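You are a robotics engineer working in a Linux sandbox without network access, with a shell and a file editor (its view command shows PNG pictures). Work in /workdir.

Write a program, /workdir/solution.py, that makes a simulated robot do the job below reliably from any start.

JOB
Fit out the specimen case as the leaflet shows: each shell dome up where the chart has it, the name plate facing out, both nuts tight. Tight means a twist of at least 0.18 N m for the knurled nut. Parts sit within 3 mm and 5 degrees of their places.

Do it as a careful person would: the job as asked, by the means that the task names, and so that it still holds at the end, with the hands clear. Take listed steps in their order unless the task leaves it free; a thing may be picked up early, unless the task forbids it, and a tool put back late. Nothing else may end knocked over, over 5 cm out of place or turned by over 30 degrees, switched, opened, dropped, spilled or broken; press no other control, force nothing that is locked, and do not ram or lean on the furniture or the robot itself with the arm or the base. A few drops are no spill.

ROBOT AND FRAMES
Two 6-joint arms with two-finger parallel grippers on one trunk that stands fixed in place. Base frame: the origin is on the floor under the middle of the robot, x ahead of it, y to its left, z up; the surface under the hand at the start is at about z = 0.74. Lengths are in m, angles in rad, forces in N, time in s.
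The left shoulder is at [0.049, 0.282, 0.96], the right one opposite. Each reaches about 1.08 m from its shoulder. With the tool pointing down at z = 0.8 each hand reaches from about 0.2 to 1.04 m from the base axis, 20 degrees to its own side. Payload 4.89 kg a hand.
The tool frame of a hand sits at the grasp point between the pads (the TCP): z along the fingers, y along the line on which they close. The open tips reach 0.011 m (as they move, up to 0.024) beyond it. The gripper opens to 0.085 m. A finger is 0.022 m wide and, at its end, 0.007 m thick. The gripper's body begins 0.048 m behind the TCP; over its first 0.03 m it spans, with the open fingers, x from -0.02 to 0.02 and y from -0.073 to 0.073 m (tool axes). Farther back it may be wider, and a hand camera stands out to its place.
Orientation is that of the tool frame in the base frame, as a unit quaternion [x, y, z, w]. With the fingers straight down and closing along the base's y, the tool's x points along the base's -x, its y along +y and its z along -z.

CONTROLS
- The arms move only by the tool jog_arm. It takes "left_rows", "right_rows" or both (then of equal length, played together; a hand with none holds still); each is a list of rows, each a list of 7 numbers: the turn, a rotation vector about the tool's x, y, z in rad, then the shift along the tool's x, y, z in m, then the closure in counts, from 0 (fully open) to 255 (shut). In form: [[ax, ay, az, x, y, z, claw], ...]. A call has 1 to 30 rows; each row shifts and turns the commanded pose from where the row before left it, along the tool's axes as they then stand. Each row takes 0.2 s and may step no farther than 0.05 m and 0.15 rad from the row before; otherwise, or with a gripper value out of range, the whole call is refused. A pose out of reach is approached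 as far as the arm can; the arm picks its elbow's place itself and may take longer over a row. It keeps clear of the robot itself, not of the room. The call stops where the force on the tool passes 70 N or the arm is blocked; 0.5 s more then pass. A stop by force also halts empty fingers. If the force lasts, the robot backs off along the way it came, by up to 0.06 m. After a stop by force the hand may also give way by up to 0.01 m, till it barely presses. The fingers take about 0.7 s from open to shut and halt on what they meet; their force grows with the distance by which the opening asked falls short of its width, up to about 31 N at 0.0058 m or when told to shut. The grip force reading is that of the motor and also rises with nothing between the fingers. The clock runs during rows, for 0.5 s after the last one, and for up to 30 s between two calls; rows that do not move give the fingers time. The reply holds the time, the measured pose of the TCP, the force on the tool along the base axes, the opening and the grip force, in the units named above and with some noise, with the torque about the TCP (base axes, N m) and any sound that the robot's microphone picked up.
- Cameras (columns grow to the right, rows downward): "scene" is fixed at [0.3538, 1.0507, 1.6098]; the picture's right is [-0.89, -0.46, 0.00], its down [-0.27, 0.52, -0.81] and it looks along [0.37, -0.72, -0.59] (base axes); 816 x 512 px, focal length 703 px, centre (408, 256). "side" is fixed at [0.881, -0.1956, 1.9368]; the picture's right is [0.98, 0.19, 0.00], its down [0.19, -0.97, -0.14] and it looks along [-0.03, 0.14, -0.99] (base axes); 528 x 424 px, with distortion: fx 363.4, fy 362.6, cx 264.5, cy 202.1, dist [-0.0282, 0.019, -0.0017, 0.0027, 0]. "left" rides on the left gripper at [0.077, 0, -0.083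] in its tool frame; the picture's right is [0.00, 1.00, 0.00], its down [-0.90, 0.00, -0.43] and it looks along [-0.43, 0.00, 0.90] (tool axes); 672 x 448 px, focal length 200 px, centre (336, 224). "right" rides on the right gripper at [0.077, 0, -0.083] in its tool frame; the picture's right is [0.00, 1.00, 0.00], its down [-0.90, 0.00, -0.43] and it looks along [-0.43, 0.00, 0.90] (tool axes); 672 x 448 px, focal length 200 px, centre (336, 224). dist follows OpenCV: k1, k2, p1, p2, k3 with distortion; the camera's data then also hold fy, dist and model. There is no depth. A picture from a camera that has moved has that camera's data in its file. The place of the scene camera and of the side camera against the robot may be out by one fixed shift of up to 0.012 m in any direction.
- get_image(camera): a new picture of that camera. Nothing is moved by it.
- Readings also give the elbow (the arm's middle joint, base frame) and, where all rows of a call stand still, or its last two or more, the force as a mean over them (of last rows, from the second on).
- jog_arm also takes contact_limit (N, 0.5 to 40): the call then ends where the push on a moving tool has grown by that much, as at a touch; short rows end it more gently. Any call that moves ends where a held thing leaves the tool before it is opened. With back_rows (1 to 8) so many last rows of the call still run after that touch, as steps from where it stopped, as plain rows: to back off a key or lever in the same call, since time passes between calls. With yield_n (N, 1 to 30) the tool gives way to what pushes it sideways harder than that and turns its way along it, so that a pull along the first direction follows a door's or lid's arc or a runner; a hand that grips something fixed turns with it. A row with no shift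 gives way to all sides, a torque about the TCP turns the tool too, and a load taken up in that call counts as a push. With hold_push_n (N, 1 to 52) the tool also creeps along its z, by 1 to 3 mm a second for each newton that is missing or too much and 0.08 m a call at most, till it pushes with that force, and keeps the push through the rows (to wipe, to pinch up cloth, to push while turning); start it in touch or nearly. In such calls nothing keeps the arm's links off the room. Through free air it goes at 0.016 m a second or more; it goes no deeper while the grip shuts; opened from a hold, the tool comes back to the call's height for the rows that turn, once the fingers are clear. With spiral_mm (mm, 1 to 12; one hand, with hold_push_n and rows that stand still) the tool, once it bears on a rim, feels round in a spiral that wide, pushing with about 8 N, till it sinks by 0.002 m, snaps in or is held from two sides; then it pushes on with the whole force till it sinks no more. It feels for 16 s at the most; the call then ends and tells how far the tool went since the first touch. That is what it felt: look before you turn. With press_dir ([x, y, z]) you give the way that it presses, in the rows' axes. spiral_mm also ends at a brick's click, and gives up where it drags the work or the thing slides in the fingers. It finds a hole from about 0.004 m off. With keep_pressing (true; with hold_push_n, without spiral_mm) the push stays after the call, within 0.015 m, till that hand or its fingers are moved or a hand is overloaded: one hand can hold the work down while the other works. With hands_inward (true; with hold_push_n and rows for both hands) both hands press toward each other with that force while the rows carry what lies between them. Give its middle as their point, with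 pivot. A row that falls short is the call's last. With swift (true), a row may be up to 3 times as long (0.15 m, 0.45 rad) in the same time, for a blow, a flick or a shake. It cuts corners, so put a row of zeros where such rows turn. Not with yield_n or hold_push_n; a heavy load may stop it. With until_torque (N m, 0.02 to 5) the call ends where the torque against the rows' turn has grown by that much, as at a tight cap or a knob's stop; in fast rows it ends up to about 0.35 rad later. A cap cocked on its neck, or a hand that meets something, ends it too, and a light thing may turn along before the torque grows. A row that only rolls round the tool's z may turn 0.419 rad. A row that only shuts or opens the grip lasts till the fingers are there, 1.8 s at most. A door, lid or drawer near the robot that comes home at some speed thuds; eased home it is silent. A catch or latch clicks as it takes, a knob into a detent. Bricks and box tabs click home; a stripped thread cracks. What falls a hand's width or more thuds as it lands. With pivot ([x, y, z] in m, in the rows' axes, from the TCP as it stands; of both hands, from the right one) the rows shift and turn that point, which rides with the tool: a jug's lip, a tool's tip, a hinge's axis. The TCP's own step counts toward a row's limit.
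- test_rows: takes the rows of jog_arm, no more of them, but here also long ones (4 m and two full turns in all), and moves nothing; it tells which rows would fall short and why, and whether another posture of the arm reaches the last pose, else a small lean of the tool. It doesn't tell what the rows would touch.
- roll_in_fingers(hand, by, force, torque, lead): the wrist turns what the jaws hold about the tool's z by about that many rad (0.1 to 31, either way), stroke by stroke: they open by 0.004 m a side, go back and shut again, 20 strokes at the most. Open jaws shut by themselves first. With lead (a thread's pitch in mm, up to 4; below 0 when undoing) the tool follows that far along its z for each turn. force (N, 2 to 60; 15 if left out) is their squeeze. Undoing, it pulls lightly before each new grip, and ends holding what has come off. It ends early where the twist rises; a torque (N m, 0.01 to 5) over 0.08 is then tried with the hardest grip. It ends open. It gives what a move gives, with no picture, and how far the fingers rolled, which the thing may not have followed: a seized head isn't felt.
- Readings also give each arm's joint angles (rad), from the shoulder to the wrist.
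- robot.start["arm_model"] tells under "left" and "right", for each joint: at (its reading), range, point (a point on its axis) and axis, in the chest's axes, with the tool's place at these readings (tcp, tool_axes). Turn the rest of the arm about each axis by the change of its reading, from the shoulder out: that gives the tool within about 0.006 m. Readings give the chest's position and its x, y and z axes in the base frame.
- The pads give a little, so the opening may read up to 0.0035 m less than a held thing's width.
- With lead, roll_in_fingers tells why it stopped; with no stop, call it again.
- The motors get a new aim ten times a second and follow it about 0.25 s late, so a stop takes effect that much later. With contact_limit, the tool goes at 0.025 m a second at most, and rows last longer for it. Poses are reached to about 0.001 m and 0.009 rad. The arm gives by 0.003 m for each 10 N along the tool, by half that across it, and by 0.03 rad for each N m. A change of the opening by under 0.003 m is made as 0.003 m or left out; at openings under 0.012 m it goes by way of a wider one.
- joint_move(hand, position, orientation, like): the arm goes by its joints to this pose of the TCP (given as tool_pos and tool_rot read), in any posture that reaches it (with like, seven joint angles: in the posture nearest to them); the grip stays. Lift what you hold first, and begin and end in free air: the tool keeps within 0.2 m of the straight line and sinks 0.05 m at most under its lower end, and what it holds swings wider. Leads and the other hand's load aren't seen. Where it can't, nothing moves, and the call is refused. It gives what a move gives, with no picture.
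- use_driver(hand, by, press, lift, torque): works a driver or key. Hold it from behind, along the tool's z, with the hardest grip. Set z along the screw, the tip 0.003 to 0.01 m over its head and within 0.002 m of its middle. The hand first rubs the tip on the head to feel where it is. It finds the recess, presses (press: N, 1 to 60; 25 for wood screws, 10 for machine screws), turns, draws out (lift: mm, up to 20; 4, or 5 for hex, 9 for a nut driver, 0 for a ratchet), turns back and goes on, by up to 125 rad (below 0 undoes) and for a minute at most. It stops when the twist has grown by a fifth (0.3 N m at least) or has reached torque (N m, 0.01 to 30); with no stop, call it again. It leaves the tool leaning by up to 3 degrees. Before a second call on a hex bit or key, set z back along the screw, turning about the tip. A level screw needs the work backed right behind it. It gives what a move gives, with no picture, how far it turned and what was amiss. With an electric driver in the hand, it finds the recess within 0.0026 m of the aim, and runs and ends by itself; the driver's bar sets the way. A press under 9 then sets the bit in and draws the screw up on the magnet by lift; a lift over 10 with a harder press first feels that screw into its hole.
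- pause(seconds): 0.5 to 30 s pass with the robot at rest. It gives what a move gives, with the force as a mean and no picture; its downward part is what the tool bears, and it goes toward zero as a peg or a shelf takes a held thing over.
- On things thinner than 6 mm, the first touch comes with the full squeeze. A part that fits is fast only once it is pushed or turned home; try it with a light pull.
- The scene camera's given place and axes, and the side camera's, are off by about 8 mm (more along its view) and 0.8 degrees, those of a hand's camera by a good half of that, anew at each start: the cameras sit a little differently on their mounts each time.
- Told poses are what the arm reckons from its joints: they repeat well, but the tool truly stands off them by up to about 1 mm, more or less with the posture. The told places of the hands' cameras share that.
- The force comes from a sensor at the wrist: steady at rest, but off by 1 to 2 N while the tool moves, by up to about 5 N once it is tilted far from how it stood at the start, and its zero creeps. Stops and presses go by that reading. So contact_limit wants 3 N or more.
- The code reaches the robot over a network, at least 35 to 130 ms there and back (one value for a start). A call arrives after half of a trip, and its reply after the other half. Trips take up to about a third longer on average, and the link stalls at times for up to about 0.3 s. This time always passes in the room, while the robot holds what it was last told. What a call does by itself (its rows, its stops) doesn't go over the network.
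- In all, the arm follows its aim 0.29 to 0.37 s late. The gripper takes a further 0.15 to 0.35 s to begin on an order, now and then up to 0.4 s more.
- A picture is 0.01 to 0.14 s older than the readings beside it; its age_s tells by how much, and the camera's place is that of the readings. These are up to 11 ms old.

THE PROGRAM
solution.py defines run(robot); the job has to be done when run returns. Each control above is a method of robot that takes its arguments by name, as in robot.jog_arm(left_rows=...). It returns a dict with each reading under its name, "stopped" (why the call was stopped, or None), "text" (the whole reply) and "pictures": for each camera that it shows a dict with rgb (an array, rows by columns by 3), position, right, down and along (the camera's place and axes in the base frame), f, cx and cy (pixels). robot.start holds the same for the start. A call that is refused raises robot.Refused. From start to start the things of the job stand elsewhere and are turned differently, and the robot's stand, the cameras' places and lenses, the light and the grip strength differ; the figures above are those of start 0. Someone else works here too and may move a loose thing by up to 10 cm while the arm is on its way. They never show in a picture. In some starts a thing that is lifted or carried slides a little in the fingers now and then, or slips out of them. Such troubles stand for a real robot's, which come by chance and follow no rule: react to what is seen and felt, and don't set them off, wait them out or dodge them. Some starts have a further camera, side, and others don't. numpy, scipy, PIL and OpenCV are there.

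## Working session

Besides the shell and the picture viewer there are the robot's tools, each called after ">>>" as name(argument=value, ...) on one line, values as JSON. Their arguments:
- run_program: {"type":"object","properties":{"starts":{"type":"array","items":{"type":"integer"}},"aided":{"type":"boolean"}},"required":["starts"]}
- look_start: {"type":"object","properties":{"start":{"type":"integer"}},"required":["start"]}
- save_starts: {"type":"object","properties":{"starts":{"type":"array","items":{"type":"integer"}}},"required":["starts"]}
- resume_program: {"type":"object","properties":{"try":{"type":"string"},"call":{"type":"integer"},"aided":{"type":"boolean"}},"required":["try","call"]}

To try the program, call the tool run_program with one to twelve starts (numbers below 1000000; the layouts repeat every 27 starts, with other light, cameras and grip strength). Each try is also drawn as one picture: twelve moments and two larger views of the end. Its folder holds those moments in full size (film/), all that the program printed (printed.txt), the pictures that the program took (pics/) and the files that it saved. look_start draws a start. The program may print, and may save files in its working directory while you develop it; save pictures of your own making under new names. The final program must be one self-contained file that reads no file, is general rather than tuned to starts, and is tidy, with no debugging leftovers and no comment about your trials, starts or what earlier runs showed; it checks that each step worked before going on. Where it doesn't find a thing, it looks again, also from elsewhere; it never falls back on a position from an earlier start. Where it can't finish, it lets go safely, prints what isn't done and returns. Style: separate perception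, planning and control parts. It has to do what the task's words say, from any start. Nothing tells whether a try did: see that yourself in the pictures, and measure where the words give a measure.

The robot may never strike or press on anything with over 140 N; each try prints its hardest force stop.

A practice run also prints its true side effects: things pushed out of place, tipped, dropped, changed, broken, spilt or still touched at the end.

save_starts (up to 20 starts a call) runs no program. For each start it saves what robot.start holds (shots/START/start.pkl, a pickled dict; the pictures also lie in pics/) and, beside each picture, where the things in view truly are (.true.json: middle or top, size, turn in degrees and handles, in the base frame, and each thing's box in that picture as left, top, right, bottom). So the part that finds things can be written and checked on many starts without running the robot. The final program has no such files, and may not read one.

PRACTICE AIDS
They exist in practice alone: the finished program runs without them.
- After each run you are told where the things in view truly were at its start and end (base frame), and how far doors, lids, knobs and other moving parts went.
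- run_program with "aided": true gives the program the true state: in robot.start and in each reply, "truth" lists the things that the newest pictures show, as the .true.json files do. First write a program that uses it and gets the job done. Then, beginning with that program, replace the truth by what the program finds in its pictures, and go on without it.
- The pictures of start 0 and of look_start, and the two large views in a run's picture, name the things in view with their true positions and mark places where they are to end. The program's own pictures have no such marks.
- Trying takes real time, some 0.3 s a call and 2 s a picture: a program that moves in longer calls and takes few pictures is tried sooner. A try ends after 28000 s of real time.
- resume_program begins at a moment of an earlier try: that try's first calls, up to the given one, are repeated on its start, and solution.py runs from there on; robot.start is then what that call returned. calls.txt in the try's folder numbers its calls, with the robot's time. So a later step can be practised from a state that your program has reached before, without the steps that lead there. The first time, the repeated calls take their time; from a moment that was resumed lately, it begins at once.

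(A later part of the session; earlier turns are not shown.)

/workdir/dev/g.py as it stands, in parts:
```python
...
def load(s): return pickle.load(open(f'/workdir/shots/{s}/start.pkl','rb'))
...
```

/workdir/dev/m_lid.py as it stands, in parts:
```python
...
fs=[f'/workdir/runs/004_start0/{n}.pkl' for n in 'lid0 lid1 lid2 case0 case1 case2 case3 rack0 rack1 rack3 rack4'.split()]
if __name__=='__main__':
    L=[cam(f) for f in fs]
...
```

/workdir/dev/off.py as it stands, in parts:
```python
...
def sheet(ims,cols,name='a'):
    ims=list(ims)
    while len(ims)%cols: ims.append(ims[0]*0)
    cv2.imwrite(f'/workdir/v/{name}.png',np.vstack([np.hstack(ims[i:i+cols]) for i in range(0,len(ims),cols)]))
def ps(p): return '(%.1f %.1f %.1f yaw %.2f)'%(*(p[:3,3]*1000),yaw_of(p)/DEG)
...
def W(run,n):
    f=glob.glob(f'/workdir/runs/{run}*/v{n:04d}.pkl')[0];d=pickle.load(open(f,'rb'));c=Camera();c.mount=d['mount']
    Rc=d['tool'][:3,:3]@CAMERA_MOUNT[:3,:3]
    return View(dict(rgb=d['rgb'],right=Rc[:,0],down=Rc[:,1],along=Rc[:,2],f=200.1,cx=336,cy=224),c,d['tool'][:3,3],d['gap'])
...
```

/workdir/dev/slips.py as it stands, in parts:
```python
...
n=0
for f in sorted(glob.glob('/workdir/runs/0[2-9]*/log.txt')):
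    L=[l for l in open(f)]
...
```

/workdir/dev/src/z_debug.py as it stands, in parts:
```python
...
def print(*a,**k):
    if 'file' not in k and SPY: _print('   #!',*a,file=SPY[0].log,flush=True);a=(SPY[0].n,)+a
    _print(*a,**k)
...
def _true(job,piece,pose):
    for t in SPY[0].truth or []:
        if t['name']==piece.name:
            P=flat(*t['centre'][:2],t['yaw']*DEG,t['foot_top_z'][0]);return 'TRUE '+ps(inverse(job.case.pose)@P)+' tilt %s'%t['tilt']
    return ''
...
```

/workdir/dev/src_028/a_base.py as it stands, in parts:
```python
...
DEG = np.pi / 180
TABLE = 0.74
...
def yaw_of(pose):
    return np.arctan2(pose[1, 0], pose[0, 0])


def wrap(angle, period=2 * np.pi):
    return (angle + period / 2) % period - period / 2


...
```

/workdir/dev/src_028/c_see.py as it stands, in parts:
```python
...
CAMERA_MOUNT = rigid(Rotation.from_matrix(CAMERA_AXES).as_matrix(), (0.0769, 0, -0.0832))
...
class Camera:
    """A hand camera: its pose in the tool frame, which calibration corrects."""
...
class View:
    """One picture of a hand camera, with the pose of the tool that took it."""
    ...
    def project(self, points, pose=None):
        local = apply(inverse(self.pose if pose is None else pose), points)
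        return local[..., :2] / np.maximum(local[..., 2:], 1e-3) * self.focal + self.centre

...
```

>>> run_program(starts=[0,1,2,3,4,5,7,8,9,10,12,15], aided=true)

```text
start 0: the program ran to its end; ended at 350 s after 181 calls; force stops 0; side effects: none; picture: runs/029_start0/film.png
truly, at the start (base frame, m): specimen case middle [0.901, -0.05, 0.767], turned -90.0 degrees; long divider middle [0.812, -0.284, 0.761], turned -5.0 degrees; short divider middle [0.922, -0.4, 0.761], turned -95.0 degrees; short divider middle [0.88, -0.396, 0.761], turned -95.0 degrees; short divider middle [0.838, -0.392, 0.761], turned -95.0 degrees; short divider middle [0.796, -0.388, 0.761], turned -95.0 degrees; name plate middle [0.733, -0.382, 0.762], turned -95.0 degrees; fan scallop middle [0.645, 0.409, 0.746], turned -157.0 degrees; young paua middle [0.854, 0.272, 0.747], turned -160.0 degrees; rock mussel middle [0.808, 0.39, 0.747], turned 52.0 degrees; ribbed cockle middle [0.879, 0.18, 0.748], turned 41.0 degrees; sea urchin middle [0.781, 0.246, 0.75], turned 57.0 degrees; spotted cowrie middle [0.654, 0.238, 0.75], turned 173.0 degrees; turban snail middle [0.712, 0.423, 0.752], turned 104.0 degrees; violet snail middle [0.688, 0.299, 0.75], turned -143.0 degrees; cushion star middle [0.914, 0.395, 0.746], turned 99.0 degrees
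truly, at the end (base frame, m): specimen case middle [0.694, -0.039, 0.767], turned -89.0 degrees; long divider middle [0.697, -0.039, 0.761], turned 91.0 degrees; short divider middle [0.699, -0.136, 0.761], turned 1.0 degrees; short divider middle [0.698, -0.072, 0.761], turned 1.0 degrees; short divider middle [0.697, -0.006, 0.761], turned 1.0 degrees; short divider middle [0.819, -0.349, 0.756], turned -92.0 degrees; name plate middle [0.734, -0.381, 0.762], turned -95.0 degrees; fan scallop middle [0.645, 0.409, 0.746], turned -157.0 degrees; young paua middle [0.854, 0.272, 0.747], turned -160.0 degrees; rock mussel middle [0.808, 0.39, 0.747], turned 52.0 degrees; ribbed cockle middle [0.879, 0.18, 0.748], turned 41.0 degrees; sea urchin middle [0.781, 0.246, 0.75], turned 57.0 degrees; spotted cowrie middle [0.654, 0.238, 0.75], turned 173.0 degrees; turban snail middle [0.712, 0.423, 0.752], turned 104.0 degrees; violet snail middle [0.688, 0.299, 0.75], turned -143.0 degrees; cushion star middle [0.914, 0.395, 0.746], turned 99.0 degrees

start 1: the program ran to its end; ended at 346 s after 169 calls; force stops 0; side effects: none; picture: runs/029_start1/film.png
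truly, at the start (base frame, m): specimen case middle [0.901, -0.15, 0.767], turned -90.0 degrees; long divider middle [0.84, -0.397, 0.761], turned 6.0 degrees; short divider middle [0.97, -0.488, 0.761], turned -84.0 degrees; short divider middle [0.928, -0.493, 0.761], turned -84.0 degrees; short divider middle [0.887, -0.497, 0.761], turned -84.0 degrees; short divider middle [0.845, -0.502, 0.761], turned -84.0 degrees; name plate middle [0.781, -0.509, 0.762], turned -84.0 degrees; fan scallop middle [0.996, 0.308, 0.746], turned -157.0 degrees; young paua middle [0.992, 0.1, 0.747], turned -123.0 degrees; rock mussel middle [0.871, 0.379, 0.747], turned 152.0 degrees; ribbed cockle middle [0.846, 0.278, 0.748], turned -149.0 degrees; sea urchin middle [0.928, 0.115, 0.75], turned 93.0 degrees; spotted cowrie middle [0.744, 0.13, 0.75], turned 136.0 degrees; turban snail middle [0.738, 0.292, 0.752], turned 6.0 degrees; violet snail middle [1.038, -0.055, 0.75], turned 86.0 degrees; cushion star middle [0.835, 0.152, 0.746], turned -178.0 degrees
truly, at the end (base frame, m): specimen case middle [0.716, -0.153, 0.767], turned -90.0 degrees; long divider middle [0.719, -0.152, 0.761], turned 90.0 degrees; short divider middle [0.72, -0.25, 0.761], turned 0.0 degrees; short divider middle [0.902, -0.467, 0.755], turned -84.0 degrees; short divider middle [0.718, -0.12, 0.761], turned 1.0 degrees; short divider middle [0.718, -0.055, 0.761], turned 0.0 degrees; name plate middle [0.708, -0.389, 0.742], turned 104.0 degrees; fan scallop middle [0.996, 0.308, 0.746], turned -157.0 degrees; young paua middle [0.992, 0.1, 0.747], turned -123.0 degrees; rock mussel middle [0.871, 0.379, 0.747], turned 152.0 degrees; ribbed cockle middle [0.846, 0.278, 0.748], turned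 -149.0 degrees; sea urchin middle [0.928, 0.115, 0.75], turned 93.0 degrees; spotted cowrie middle [0.744, 0.13, 0.75], turned 136.0 degrees; turban snail middle [0.738, 0.292, 0.752], turned 6.0 degrees; violet snail middle [1.038, -0.055, 0.75], turned 86.0 degrees; cushion star middle [0.835, 0.152, 0.746], turned -178.0 degrees

start 2: the program ran to its end; ended at 335 s after 170 calls; force stops 0; side effects: none; picture: runs/029_start2/film.png
truly, at the start (base frame, m): specimen case middle [0.9, 0.038, 0.767], turned -89.0 degrees; long divider middle [0.829, -0.192, 0.761], turned -1.0 degrees; short divider middle [0.948, -0.299, 0.761], turned -91.0 degrees; short divider middle [0.906, -0.298, 0.761], turned -91.0 degrees; short divider middle [0.864, -0.298, 0.761], turned -91.0 degrees; short divider middle [0.822, -0.297, 0.761], turned -91.0 degrees; name plate middle [0.758, -0.296, 0.762], turned -91.0 degrees; fan scallop middle [0.832, 0.301, 0.746], turned -50.0 degrees; young paua middle [0.973, 0.528, 0.747], turned 84.0 degrees; rock mussel middle [0.735, 0.327, 0.747], turned 79.0 degrees; ribbed cockle middle [0.706, 0.589, 0.748], turned -23.0 degrees; sea urchin middle [0.883, 0.39, 0.75], turned -26.0 degrees; spotted cowrie middle [0.821, 0.537, 0.75], turned -81.0 degrees; turban snail middle [0.956, 0.322, 0.752], turned 134.0 degrees; violet snail middle [0.886, 0.477, 0.75], turned 77.0 degrees; cushion star middle [0.657, 0.284, 0.746], turned -45.0 degrees
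truly, at the end (base frame, m): specimen case middle [0.716, 0.05, 0.767], turned -90.0 degrees; long divider middle [0.719, 0.051, 0.761], turned 90.0 degrees; short divider middle [0.842, -0.2, 0.761], turned -42.0 degrees; short divider middle [0.905, -0.298, 0.761], turned -91.0 degrees; short divider middle [0.863, -0.298, 0.761], turned -91.0 degrees; short divider middle [0.719, 0.148, 0.761], turned 0.0 degrees; name plate middle [0.76, -0.294, 0.762], turned -91.0 degrees; fan scallop middle [0.832, 0.301, 0.746], turned -50.0 degrees; young paua middle [0.973, 0.528, 0.747], turned 84.0 degrees; rock mussel middle [0.735, 0.327, 0.747], turned 79.0 degrees; ribbed cockle middle [0.706, 0.589, 0.748], turned -23.0 degrees; sea urchin middle [0.883, 0.39, 0.75], turned -26.0 degrees; spotted cowrie middle [0.821, 0.537, 0.75], turned -81.0 degrees; turban snail middle [0.956, 0.322, 0.752], turned 134.0 degrees; violet snail middle [0.886, 0.477, 0.75], turned 77.0 degrees; cushion star middle [0.657, 0.284, 0.746], turned -45.0 degrees

start 3: the program ran to its end; ended at 335 s after 181 calls; force stops 0; side effects: none; picture: runs/029_start3/film.png
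truly, at the start (base frame, m): specimen case middle [0.913, 0.0, 0.767], turned -91.0 degrees; long divider middle [0.838, -0.249, 0.761], turned 3.0 degrees; short divider middle [0.963, -0.348, 0.761], turned -87.0 degrees; short divider middle [0.921, -0.35, 0.761], turned -87.0 degrees; short divider middle [0.879, -0.352, 0.761], turned -87.0 degrees; short divider middle [0.837, -0.355, 0.761], turned -87.0 degrees; name plate middle [0.773, -0.358, 0.762], turned -87.0 degrees; fan scallop middle [0.97, 0.245, 0.746], turned -179.0 degrees; young paua middle [0.906, 0.374, 0.747], turned 143.0 degrees; rock mussel middle [0.773, 0.24, 0.747], turned -173.0 degrees; ribbed cockle middle [0.63, 0.293, 0.748], turned -43.0 degrees; sea urchin middle [0.79, 0.423, 0.75], turned 64.0 degrees; spotted cowrie middle [0.894, 0.25, 0.75], turned -155.0 degrees; turban snail middle [0.933, 0.453, 0.752], turned 3.0 degrees; violet snail middle [0.692, 0.326, 0.75], turned 60.0 degrees; cushion star middle [0.822, 0.321, 0.746], turned 49.0 degrees
truly, at the end (base frame, m): specimen case middle [0.711, -0.009, 0.767], turned -90.0 degrees; long divider middle [0.838, -0.249, 0.761], turned 3.0 degrees; short divider middle [0.714, -0.107, 0.761], turned 0.0 degrees; short divider middle [0.714, -0.041, 0.761], turned 0.0 degrees; short divider middle [0.713, 0.024, 0.761], turned 0.0 degrees; short divider middle [0.713, 0.089, 0.761], turned 0.0 degrees; name plate middle [0.732, -0.304, 0.747], turned -87.0 degrees; fan scallop middle [0.97, 0.245, 0.746], turned -179.0 degrees; young paua middle [0.906, 0.374, 0.747], turned 143.0 degrees; rock mussel middle [0.773, 0.24, 0.747], turned -173.0 degrees; ribbed cockle middle [0.63, 0.293, 0.748], turned -43.0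 degrees; sea urchin middle [0.79, 0.423, 0.75], turned 64.0 degrees; spotted cowrie middle [0.894, 0.25, 0.75], turned -155.0 degrees; turban snail middle [0.933, 0.453, 0.752], turned 3.0 degrees; violet snail middle [0.692, 0.326, 0.75], turned 60.0 degrees; cushion star middle [0.822, 0.321, 0.746], turned 49.0 degrees

start 4: the program ran to its end; ended at 325 s after 159 calls; force stops 0; side effects: none; picture: runs/029_start4/film.png
truly, at the start (base frame, m): specimen case middle [0.896, -0.08, 0.767], turned -90.0 degrees; long divider middle [0.835, -0.322, 0.761], turned 6.0 degrees; short divider middle [0.966, -0.413, 0.761], turned -84.0 degrees; short divider middle [0.924, -0.418, 0.761], turned -84.0 degrees; short divider middle [0.882, -0.422, 0.761], turned -84.0 degrees; short divider middle [0.841, -0.427, 0.761], turned -84.0 degrees; name plate middle [0.777, -0.434, 0.762], turned -84.0 degrees; fan scallop middle [0.755, 0.323, 0.746], turned 87.0 degrees; young paua middle [0.973, 0.175, 0.747], turned 2.0 degrees; rock mussel middle [0.926, 0.453, 0.747], turned 52.0 degrees; ribbed cockle middle [0.817, 0.244, 0.748], turned -69.0 degrees; sea urchin middle [0.659, 0.268, 0.75], turned 76.0 degrees; spotted cowrie middle [0.715, 0.191, 0.75], turned -13.0 degrees; turban snail middle [0.904, 0.209, 0.752], turned 18.0 degrees; violet snail middle [0.855, 0.3, 0.75], turned 179.0 degrees; cushion star middle [0.972, 0.306, 0.746], turned -101.0 degrees
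truly, at the end (base frame, m): specimen case middle [0.706, -0.049, 0.767], turned -87.0 degrees; long divider middle [0.709, -0.049, 0.761], turned 93.0 degrees; short divider middle [0.905, -0.324, 0.757], turned -59.0 degrees; short divider middle [0.826, -0.286, 0.748], turned -41.0 degrees; short divider middle [0.707, -0.016, 0.761], turned 3.0 degrees; short divider middle [0.778, -0.272, 0.768], turned -50.0 degrees; name plate middle [0.777, -0.434, 0.762], turned -84.0 degrees; fan scallop middle [0.755, 0.323, 0.746], turned 87.0 degrees; young paua middle [0.973, 0.175, 0.747], turned 2.0 degrees; rock mussel middle [0.926, 0.453, 0.747], turned 52.0 degrees; ribbed cockle middle [0.817, 0.244, 0.748], turned -69.0 degrees; sea urchin middle [0.659, 0.268, 0.75], turned 76.0 degrees; spotted cowrie middle [0.715, 0.191, 0.75], turned -13.0 degrees; turban snail middle [0.904, 0.209, 0.752], turned 18.0 degrees; violet snail middle [0.855, 0.3, 0.75], turned 179.0 degrees; cushion star middle [0.972, 0.306, 0.746], turned -101.0 degrees

start 5: the program ran to its end; ended at 356 s after 178 calls; force stops 0; side effects: none; picture: runs/029_start5/film.png
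truly, at the start (base frame, m): specimen case middle [0.926, -0.141, 0.767], turned 95.0 degrees; long divider middle [0.825, -0.424, 0.761], turned -17.0 degrees; short divider middle [0.909, -0.56, 0.761], turned -107.0 degrees; short divider middle [0.868, -0.547, 0.761], turned -107.0 degrees; short divider middle [0.828, -0.535, 0.761], turned -107.0 degrees; short divider middle [0.788, -0.522, 0.761], turned -107.0 degrees; name plate middle [0.727, -0.503, 0.762], turned -107.0 degrees; fan scallop middle [0.796, 0.269, 0.746], turned 9.0 degrees; young paua middle [0.874, 0.189, 0.747], turned -36.0 degrees; rock mussel middle [0.975, 0.206, 0.747], turned 173.0 degrees; ribbed cockle middle [0.647, 0.166, 0.748], turned -47.0 degrees; sea urchin middle [0.865, 0.092, 0.75], turned 119.0 degrees; spotted cowrie middle [0.721, 0.187, 0.75], turned -162.0 degrees; turban snail middle [0.799, 0.153, 0.752], turned -163.0 degrees; violet snail middle [0.789, 0.342, 0.75], turned 34.0 degrees; cushion star middle [0.712, 0.25, 0.746], turned 123.0 degrees
truly, at the end (base frame, m): specimen case middle [0.719, -0.133, 0.767], turned 90.0 degrees; long divider middle [0.715, -0.133, 0.761], turned 90.0 degrees; short divider middle [0.716, -0.23, 0.761], turned 0.0 degrees; short divider middle [0.715, -0.165, 0.761], turned 0.0 degrees; short divider middle [0.715, -0.1, 0.761], turned 0.0 degrees; short divider middle [0.758, -0.407, 0.75], turned -90.0 degrees; name plate middle [0.718, -0.397, 0.748], turned -71.0 degrees; fan scallop middle [0.796, 0.269, 0.746], turned 9.0 degrees; young paua middle [0.874, 0.189, 0.747], turned -36.0 degrees; rock mussel middle [0.975, 0.206, 0.747], turned 173.0 degrees; ribbed cockle middle [0.647, 0.166, 0.748],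 turned -47.0 degrees; sea urchin middle [0.865, 0.092, 0.75], turned 119.0 degrees; spotted cowrie middle [0.721, 0.187, 0.75], turned -162.0 degrees; turban snail middle [0.799, 0.153, 0.752], turned -163.0 degrees; violet snail middle [0.789, 0.342, 0.75], turned 34.0 degrees; cushion star middle [0.712, 0.25, 0.746], turned 123.0 degrees

start 7: the program ran to its end; ended at 363 s after 173 calls; force stops 0; side effects: none; picture: runs/029_start7/film.png
truly, at the start (base frame, m): specimen case middle [0.911, -0.024, 0.767], turned -91.0 degrees; long divider middle [0.852, -0.278, 0.761], turned -1.0 degrees; short divider middle [0.969, -0.386, 0.761], turned -91.0 degrees; short divider middle [0.927, -0.385, 0.761], turned -91.0 degrees; short divider middle [0.885, -0.384, 0.761], turned -91.0 degrees; short divider middle [0.843, -0.383, 0.761], turned -91.0 degrees; name plate middle [0.779, -0.381, 0.762], turned -91.0 degrees; fan scallop middle [1.013, 0.204, 0.746], turned -109.0 degrees; young paua middle [0.758, 0.402, 0.747], turned -155.0 degrees; rock mussel middle [0.841, 0.239, 0.747], turned -100.0 degrees; ribbed cockle middle [0.972, 0.474, 0.748], turned -53.0 degrees; sea urchin middle [0.762, 0.32, 0.75], turned 149.0 degrees; spotted cowrie middle [0.908, 0.302, 0.75], turned 37.0 degrees; turban snail middle [0.859, 0.4, 0.752], turned -17.0 degrees; violet snail middle [1.001, 0.313, 0.75], turned -67.0 degrees; cushion star middle [0.654, 0.373, 0.746], turned 86.0 degrees
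truly, at the end (base frame, m): specimen case middle [0.709, -0.039, 0.767], turned -87.0 degrees; long divider middle [0.712, -0.038, 0.761], turned 93.0 degrees; short divider middle [0.843, -0.263, 0.751], turned -69.0 degrees; short divider middle [0.713, -0.07, 0.761], turned 3.0 degrees; short divider middle [0.71, -0.006, 0.761], turned 3.0 degrees; short divider middle [0.706, 0.059, 0.761], turned 3.0 degrees; name plate middle [0.708, -0.212, 0.792], turned -90.0 degrees; fan scallop middle [1.013, 0.204, 0.746], turned -109.0 degrees; young paua middle [0.758, 0.402, 0.747], turned -155.0 degrees; rock mussel middle [0.841, 0.239, 0.747], turned -100.0 degrees; ribbed cockle middle [0.972, 0.474, 0.748], turned -53.0 degrees; sea urchin middle [0.762, 0.32, 0.75], turned 149.0 degrees; spotted cowrie middle [0.908, 0.302, 0.75], turned 37.0 degrees; turban snail middle [0.859, 0.4, 0.752], turned -17.0 degrees; violet snail middle [1.001, 0.313, 0.75], turned -67.0 degrees; cushion star middle [0.654, 0.373, 0.746], turned 86.0 degrees

start 8: the program ran to its end; ended at 327 s after 163 calls; force stops 0; side effects: none; picture: runs/029_start8/film.png
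truly, at the start (base frame, m): specimen case middle [0.914, -0.111, 0.767], turned -89.0 degrees; long divider middle [0.83, -0.34, 0.761], turned -8.0 degrees; short divider middle [0.934, -0.461, 0.761], turned -98.0 degrees; short divider middle [0.893, -0.455, 0.761], turned -98.0 degrees; short divider middle [0.851, -0.449, 0.761], turned -98.0 degrees; short divider middle [0.81, -0.444, 0.761], turned -98.0 degrees; name plate middle [0.746, -0.435, 0.762], turned -98.0 degrees; fan scallop middle [0.689, 0.349, 0.746], turned 165.0 degrees; young paua middle [0.761, 0.165, 0.747], turned 137.0 degrees; rock mussel middle [0.669, 0.136, 0.747], turned 47.0 degrees; ribbed cockle middle [0.835, 0.259, 0.748], turned 174.0 degrees; sea urchin middle [0.884, 0.185, 0.75], turned -171.0 degrees; spotted cowrie middle [0.788, 0.398, 0.75], turned -16.0 degrees; turban snail middle [0.75, 0.248, 0.752], turned 55.0 degrees; violet snail middle [0.663, 0.268, 0.75], turned 117.0 degrees; cushion star middle [0.942, 0.121, 0.746], turned -106.0 degrees
truly, at the end (base frame, m): specimen case middle [0.711, -0.102, 0.767], turned -88.0 degrees; long divider middle [0.715, -0.102, 0.761], turned 92.0 degrees; short divider middle [0.718, -0.199, 0.761], turned 2.0 degrees; short divider middle [0.882, -0.398, 0.756], turned -99.0 degrees; short divider middle [0.713, -0.069, 0.761], turned 2.0 degrees; short divider middle [0.809, -0.448, 0.761], turned -98.0 degrees; name plate middle [0.707, -0.407, 0.746], turned -96.0 degrees; fan scallop middle [0.689, 0.349, 0.746], turned 165.0 degrees; young paua middle [0.761, 0.165, 0.747], turned 137.0 degrees; rock mussel middle [0.669, 0.136, 0.747], turned 47.0 degrees; ribbed cockle middle [0.835, 0.259, 0.748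], turned 174.0 degrees; sea urchin middle [0.884, 0.185, 0.75], turned -171.0 degrees; spotted cowrie middle [0.788, 0.398, 0.75], turned -16.0 degrees; turban snail middle [0.75, 0.248, 0.752], turned 55.0 degrees; violet snail middle [0.663, 0.268, 0.75], turned 117.0 degrees; cushion star middle [0.942, 0.121, 0.746], turned -106.0 degrees
88 1 the right hand was stopped in row 6 (right hand): the held thing left the tool; the commanded pose is now the measured one

start 9: the program ran to its end; ended at 367 s after 172 calls; force stops 0; side effects: none; picture: runs/029_start9/film.png
truly, at the start (base frame, m): specimen case middle [0.916, -0.066, 0.767], turned -92.0 degrees; long divider middle [0.853, -0.335, 0.761], turned -15.0 degrees; short divider middle [0.941, -0.468, 0.761], turned -105.0 degrees; short divider middle [0.9, -0.457, 0.761], turned -105.0 degrees; short divider middle [0.86, -0.446, 0.761], turned -105.0 degrees; short divider middle [0.819, -0.435, 0.761], turned -105.0 degrees; name plate middle [0.758, -0.418, 0.762], turned -105.0 degrees; fan scallop middle [0.927, 0.273, 0.746], turned -52.0 degrees; young paua middle [0.775, 0.46, 0.747], turned 179.0 degrees; rock mussel middle [0.745, 0.324, 0.747], turned -29.0 degrees; ribbed cockle middle [0.996, 0.267, 0.748], turned 79.0 degrees; sea urchin middle [0.91, 0.204, 0.75], turned -169.0 degrees; spotted cowrie middle [0.673, 0.205, 0.75], turned 154.0 degrees; turban snail middle [0.747, 0.222, 0.752], turned -16.0 degrees; violet snail middle [0.672, 0.36, 0.75], turned 67.0 degrees; cushion star middle [0.904, 0.341, 0.746], turned -99.0 degrees
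truly, at the end (base frame, m): specimen case middle [0.707, -0.063, 0.767], turned -89.0 degrees; long divider middle [0.71, -0.062, 0.761], turned 91.0 degrees; short divider middle [0.711, -0.16, 0.761], turned 1.0 degrees; short divider middle [0.711, -0.095, 0.761], turned 1.0 degrees; short divider middle [0.859, -0.449, 0.761], turned -105.0 degrees; short divider middle [0.709, 0.035, 0.761], turned 1.0 degrees; name plate middle [0.757, -0.418, 0.762], turned -105.0 degrees; fan scallop middle [0.927, 0.273, 0.746], turned -52.0 degrees; young paua middle [0.775, 0.46, 0.747], turned 179.0 degrees; rock mussel middle [0.745, 0.324, 0.747], turned -29.0 degrees; ribbed cockle middle [0.996, 0.267, 0.748], turned 79.0 degrees; sea urchin middle [0.91, 0.204, 0.75], turned -169.0 degrees; spotted cowrie middle [0.673, 0.205, 0.75], turned 154.0 degrees; turban snail middle [0.747, 0.222, 0.752], turned -16.0 degrees; violet snail middle [0.672, 0.36, 0.75], turned 67.0 degrees; cushion star middle [0.904, 0.341, 0.746], turned -99.0 degrees

start 10: the program ran to its end; ended at 320 s after 162 calls; force stops 0; side effects: none; picture: runs/029_start10/film.png
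truly, at the start (base frame, m): specimen case middle [0.901, 0.05, 0.767], turned -90.0 degrees; long divider middle [0.815, -0.195, 0.761], turned 0.0 degrees; short divider middle [0.935, -0.3, 0.761], turned -90.0 degrees; short divider middle [0.893, -0.3, 0.761], turned -90.0 degrees; short divider middle [0.851, -0.3, 0.761], turned -90.0 degrees; short divider middle [0.809, -0.3, 0.761], turned -90.0 degrees; name plate middle [0.745, -0.3, 0.762], turned -90.0 degrees; fan scallop middle [0.666, 0.511, 0.746], turned 67.0 degrees; young paua middle [0.809, 0.386, 0.747], turned -137.0 degrees; rock mussel middle [0.746, 0.518, 0.747], turned 163.0 degrees; ribbed cockle middle [0.949, 0.276, 0.748], turned -41.0 degrees; sea urchin middle [0.881, 0.531, 0.75], turned -122.0 degrees; spotted cowrie middle [0.893, 0.414, 0.75], turned 123.0 degrees; turban snail middle [0.641, 0.399, 0.752], turned 19.0 degrees; violet snail middle [0.735, 0.322, 0.75], turned 31.0 degrees; cushion star middle [0.813, 0.313, 0.746], turned -77.0 degrees
truly, at the end (base frame, m): specimen case middle [0.713, 0.072, 0.767], turned -88.0 degrees; long divider middle [0.717, 0.072, 0.761], turned 92.0 degrees; short divider middle [0.894, -0.195, 0.759], turned -47.0 degrees; short divider middle [0.853, -0.211, 0.761], turned -72.0 degrees; short divider middle [0.829, -0.294, 0.759], turned -73.0 degrees; short divider middle [0.713, 0.17, 0.761], turned 2.0 degrees; name plate middle [0.719, -0.223, 0.762], turned -92.0 degrees; fan scallop middle [0.666, 0.511, 0.746], turned 67.0 degrees; young paua middle [0.809, 0.386, 0.747], turned -137.0 degrees; rock mussel middle [0.746, 0.518, 0.747], turned 163.0 degrees; ribbed cockle middle [0.949, 0.276, 0.748], turned -41.0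 degrees; sea urchin middle [0.881, 0.531, 0.75], turned -122.0 degrees; spotted cowrie middle [0.893, 0.414, 0.75], turned 123.0 degrees; turban snail middle [0.641, 0.399, 0.752], turned 19.0 degrees; violet snail middle [0.735, 0.322, 0.75], turned 31.0 degrees; cushion star middle [0.813, 0.313, 0.746], turned -77.0 degrees

start 12: the program ran to its end; ended at 350 s after 169 calls; force stops 0; side effects: none; picture: runs/029_start12/film.png
truly, at the start (base frame, m): specimen case middle [0.931, -0.067, 0.767], turned -86.0 degrees; long divider middle [0.822, -0.289, 0.761], turned 0.0 degrees; short divider middle [0.941, -0.395, 0.761], turned -90.0 degrees; short divider middle [0.899, -0.395, 0.761], turned -90.0 degrees; short divider middle [0.857, -0.394, 0.761], turned -90.0 degrees; short divider middle [0.815, -0.394, 0.761], turned -90.0 degrees; name plate middle [0.751, -0.394, 0.762], turned -90.0 degrees; fan scallop middle [0.807, 0.208, 0.746], turned -122.0 degrees; young paua middle [0.949, 0.39, 0.747], turned 9.0 degrees; rock mussel middle [0.707, 0.386, 0.747], turned 58.0 degrees; ribbed cockle middle [0.674, 0.202, 0.748], turned -15.0 degrees; sea urchin middle [0.83, 0.367, 0.75], turned -138.0 degrees; spotted cowrie middle [0.665, 0.316, 0.75], turned 104.0 degrees; turban snail middle [0.859, 0.497, 0.752], turned 67.0 degrees; violet snail middle [0.992, 0.328, 0.75], turned 34.0 degrees; cushion star middle [0.999, 0.236, 0.746], turned -130.0 degrees
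truly, at the end (base frame, m): specimen case middle [0.716, -0.047, 0.767], turned -92.0 degrees; long divider middle [0.719, -0.047, 0.761], turned 88.0 degrees; short divider middle [0.858, -0.266, 0.752], turned -52.0 degrees; short divider middle [0.718, -0.079, 0.761], turned -2.0 degrees; short divider middle [0.721, -0.014, 0.761], turned -2.0 degrees; short divider middle [0.724, 0.05, 0.761], turned -2.0 degrees; name plate middle [0.705, -0.174, 0.778], turned -156.0 degrees; fan scallop middle [0.807, 0.208, 0.746], turned -122.0 degrees; young paua middle [0.949, 0.39, 0.747], turned 9.0 degrees; rock mussel middle [0.707, 0.386, 0.747], turned 58.0 degrees; ribbed cockle middle [0.674, 0.202, 0.748], turned -15.0 degrees; sea urchin middle [0.83, 0.367, 0.75], turned -138.0 degrees; spotted cowrie middle [0.665, 0.316, 0.75], turned 104.0 degrees; turban snail middle [0.859, 0.497, 0.752], turned 67.0 degrees; violet snail middle [0.992, 0.328, 0.75], turned 34.0 degrees; cushion star middle [0.999, 0.236, 0.746], turned -130.0 degrees

start 15: the program ran to its end; ended at 343 s after 176 calls; force stops 0; side effects: none; picture: runs/029_start15/film.png
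truly, at the start (base frame, m): specimen case middle [0.909, -0.149, 0.767], turned -90.0 degrees; long divider middle [0.839, -0.454, 0.761], turned 16.0 degrees; short divider middle [0.983, -0.521, 0.761], turned -74.0 degrees; short divider middle [0.943, -0.533, 0.761], turned -74.0 degrees; short divider middle [0.903, -0.545, 0.761], turned -74.0 degrees; short divider middle [0.863, -0.557, 0.761], turned -74.0 degrees; name plate middle [0.801, -0.575, 0.762], turned -74.0 degrees; fan scallop middle [0.896, 0.257, 0.746], turned -79.0 degrees; young paua middle [0.748, 0.218, 0.747], turned 76.0 degrees; rock mussel middle [0.965, 0.264, 0.747], turned 97.0 degrees; ribbed cockle middle [0.815, 0.38, 0.748], turned 56.0 degrees; sea urchin middle [0.954, 0.143, 0.75], turned -148.0 degrees; spotted cowrie middle [0.956, 0.363, 0.75], turned 40.0 degrees; turban snail middle [1.027, 0.368, 0.752], turned -102.0 degrees; violet snail middle [0.855, 0.083, 0.75], turned 20.0 degrees; cushion star middle [0.672, 0.117, 0.746], turned -122.0 degrees
truly, at the end (base frame, m): specimen case middle [0.719, -0.131, 0.767], turned -89.0 degrees; long divider middle [0.773, -0.292, 0.78], turned 52.0 degrees; short divider middle [0.961, -0.491, 0.761], turned -67.0 degrees; short divider middle [0.722, -0.163, 0.761], turned 1.0 degrees; short divider middle [0.721, -0.098, 0.761], turned 1.0 degrees; short divider middle [0.821, -0.371, 0.742], turned -42.0 degrees; name plate middle [0.798, -0.565, 0.762], turned -74.0 degrees; fan scallop middle [0.896, 0.257, 0.746], turned -79.0 degrees; young paua middle [0.748, 0.218, 0.747], turned 76.0 degrees; rock mussel middle [0.965, 0.264, 0.747], turned 97.0 degrees; ribbed cockle middle [0.815, 0.38, 0.748],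 turned 56.0 degrees; sea urchin middle [0.954, 0.143, 0.75], turned -148.0 degrees; spotted cowrie middle [0.956, 0.363, 0.75], turned 40.0 degrees; turban snail middle [1.027, 0.368, 0.752], turned -102.0 degrees; violet snail middle [0.855, 0.083, 0.75], turned 20.0 degrees; cushion star middle [0.672, 0.117, 0.746], turned -122.0 degrees
```

```bash
cd /workdir/dev; cat > dr.py <<'E'
from off import *
import re
def drops(pat='029'):
    out=[]
    for run in sorted(glob.glob(f'/workdir/runs/{pat}*'),key=lambda r:int(r.split('start')[1])):
        sh={}
        for l in open(run+'/log.txt'):
            m=re.match(r'\s+# SHOT (\w+) (\d+)',l)
            if m: sh.setdefault(m[1],[]).append(int(m[2]))
        for tag,ns in sh.items(): out.append((run,tag,ns,pickle.load(open(run+f'/drop_{tag}.pkl','rb'))))
    return out
def WV(run,n):
    d=pickle.load(open(run+f'/v{n:04d}.pkl','rb'));c=Camera();c.mount=d['mount']
    Rc=d['tool'][:3,:3]@CAMERA_MOUNT[:3,:3]
    v=View(dict(rgb=d['rgb'],right=Rc[:,0],down=Rc[:,1],along=Rc[:,2],f=200.1,cx=336,cy=224),c,d['tool'][:3,3],d['gap']);v.truth=d['truth'];return v
if __name__=='__main__':
    ims=[]
    for i,(run,tag,ns,d) in enumerate(drops()):
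        v=WV(run,ns[0]);name={'0':'long divider','5':'name plate'}.get(tag,'short divider')
        T=min((t for t in v.truth if t['name']==name),key=lambda t:np.hypot(*(np.array(t['centre'][:2])-d[0][:2,3]))+.02*abs(wrap(t['yaw']*DEG-yaw_of(d[0]),np.pi)),default=None)
        if T: print(i,run.split('_')[-1],tag,'from',ps(d[0]),'moved',np.round((np.array(T['centre'])-np.r_[d[0][:2,3],TABLE])*1e3),'dyaw %.0f'%(wrap(T['yaw']*DEG-yaw_of(d[0]))/DEG),'tilt',T['tilt'],T['foot_top_z'])
        u=v.project(np.r_[d[0][:2,3],.76]).astype(int)
        im=cv2.getRectSubPix(v.rgb[:,:,::-1].astype(np.uint8),(220,170),(float(u[0]),float(u[1])))[::-1,::-1]
        im=cv2.resize(np.ascontiguousarray(im),None,fx=1.5,fy=1.5,interpolation=cv2.INTER_CUBIC);cv2.putText(im,f'{i}',(3,18),0,.7,(0,0,255),2);ims.append(im)
    sheet(ims,6)
E
python3 dr.py
```

```text
0 start0 1 from (777.4 -311.7 803.9 yaw -79.61) moved [ 42. -37.  16.] dyaw -12 tilt 115 [0.748, 0.763]
1 start0 5 from (719.6 -344.7 803.5 yaw -95.43) moved [ 14. -36.  22.] dyaw 0 tilt 5 [0.748, 0.776]
2 start1 3 from (884.1 -429.9 804.5 yaw -67.32) moved [ 18. -37.  15.] dyaw -17 tilt 67 [0.748, 0.763]
3 start1 5 from (711.2 -331.0 804.1 yaw -86.60) moved [ -3. -58.   2.] dyaw -169 tilt 90 [0.74, 0.744]
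4 start2 2 from (856.2 -279.7 804.4 yaw -86.68) moved [  7. -18.  21.] dyaw -4 tilt 0 [0.748, 0.774]
5 start2 3 from (895.7 -283.2 802.8 yaw -86.76) moved [  9. -15.  21.] dyaw -4 tilt 0 [0.748, 0.774]
6 start2 4 from (841.5 -182.3 803.9 yaw -50.16) moved [  1. -18.  21.] dyaw 8 tilt 0 [0.748, 0.774]
7 start2 5 from (757.5 -295.7 803.6 yaw -89.68) moved [ 2.  2. 22.] dyaw -1 tilt 16 [0.748, 0.776]
8 start3 0 from (825.2 -224.9 803.9 yaw 11.82) moved [ 13. -24.  21.] dyaw -9 tilt 0 [0.748, 0.774]
9 start3 5 from (737.9 -265.8 803.6 yaw -88.38) moved [ -6. -38.   7.] dyaw 1 tilt 111 [0.74, 0.754]
10 start4 1 from (773.6 -204.3 803.5 yaw -43.79) moved [  3. -66.  29.] dyaw -6 tilt 99 [0.748, 0.79]
11 start4 3 from (807.4 -238.9 804.2 yaw -38.03) moved [-29. -33.  28.] dyaw -12 tilt 99 [0.748, 0.789]
12 start4 4 from (870.5 -313.0 803.9 yaw -51.95) moved [ 34. -11.  17.] dyaw -7 tilt 75 [0.744, 0.77]
13 start4 5 from (762.9 -397.0 804.6 yaw -84.00) moved [ 14. -37.  22.] dyaw -0 tilt 0 [0.748, 0.776]
14 start5 1 from (758.8 -346.7 803.6 yaw -70.21) moved [ -1. -60.  10.] dyaw -20 tilt 90 [0.748, 0.753]
15 start5 5 from (741.5 -417.9 803.7 yaw -62.10) moved [-24.  21.   8.] dyaw -9 tilt 81 [0.74, 0.756]
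16 start7 4 from (820.8 -239.3 803.8 yaw -37.56) moved [ 22. -24.  11.] dyaw -31 tilt 90 [0.748, 0.753]
17 start7 5 from (689.3 -166.5 803.8 yaw -89.03) moved [ 19. -46.  52.] dyaw -1 tilt 0 [0.778, 0.806]
18 start8 3 from (850.6 -380.1 803.8 yaw -75.30) moved [ 31. -18.  16.] dyaw -24 tilt 66 [0.748, 0.763]
19 start8 5 from (716.0 -343.6 803.8 yaw -95.59) moved [ -9. -63.   6.] dyaw -0 tilt 107 [0.74, 0.753]
20 start9 2 from (845.8 -409.8 804.4 yaw -96.32) moved [ 13. -39.  21.] dyaw -9 tilt 0 [0.748, 0.774]
21 start9 5 from (756.7 -418.4 803.6 yaw -105.53) moved [ 0.  0. 22.] dyaw 1 tilt 0 [0.748, 0.776]
22 start10 2 from (830.7 -243.4 803.8 yaw -77.41) moved [ -2. -51.  19.] dyaw 4 tilt 90 [0.757, 0.762]
23 start10 3 from (840.7 -201.5 803.9 yaw -64.01) moved [ 12. -10.  21.] dyaw -8 tilt 0 [0.748, 0.774]
24 start10 4 from (871.7 -219.4 804.0 yaw -63.60) moved [-19.   8.  21.] dyaw -8 tilt 0 [0.748, 0.774]
25 start10 5 from (709.4 -170.9 803.9 yaw -90.08) moved [ 10. -52.  22.] dyaw -2 tilt 1 [0.748, 0.776]
26 start12 4 from (812.9 -255.3 803.7 yaw -42.20) moved [ 45. -11.  12.] dyaw -10 tilt 80 [0.74, 0.765]
27 start12 5 from (688.4 -190.4 802.8 yaw -91.78) moved [17. 16. 38.] dyaw -64 tilt 90 [0.748, 0.808]
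28 start15 0 from (767.0 -255.6 803.7 yaw 61.59) moved [ 15. -43.  51.] dyaw -10 tilt 0 [0.778, 0.804]
29 start15 1 from (809.7 -367.4 803.8 yaw -47.13) moved [10. -3.  2.] dyaw 4 tilt 90 [0.74, 0.745]
30 start15 4 from (945.0 -475.4 804.5 yaw -62.63) moved [ 16. -16.  21.] dyaw -4 tilt 0 [0.748, 0.774]
31 start15 5 from (783.3 -519.0 803.4 yaw -74.06) moved [ 15. -46.  22.] dyaw 0 tilt 16 [0.748, 0.776]
```

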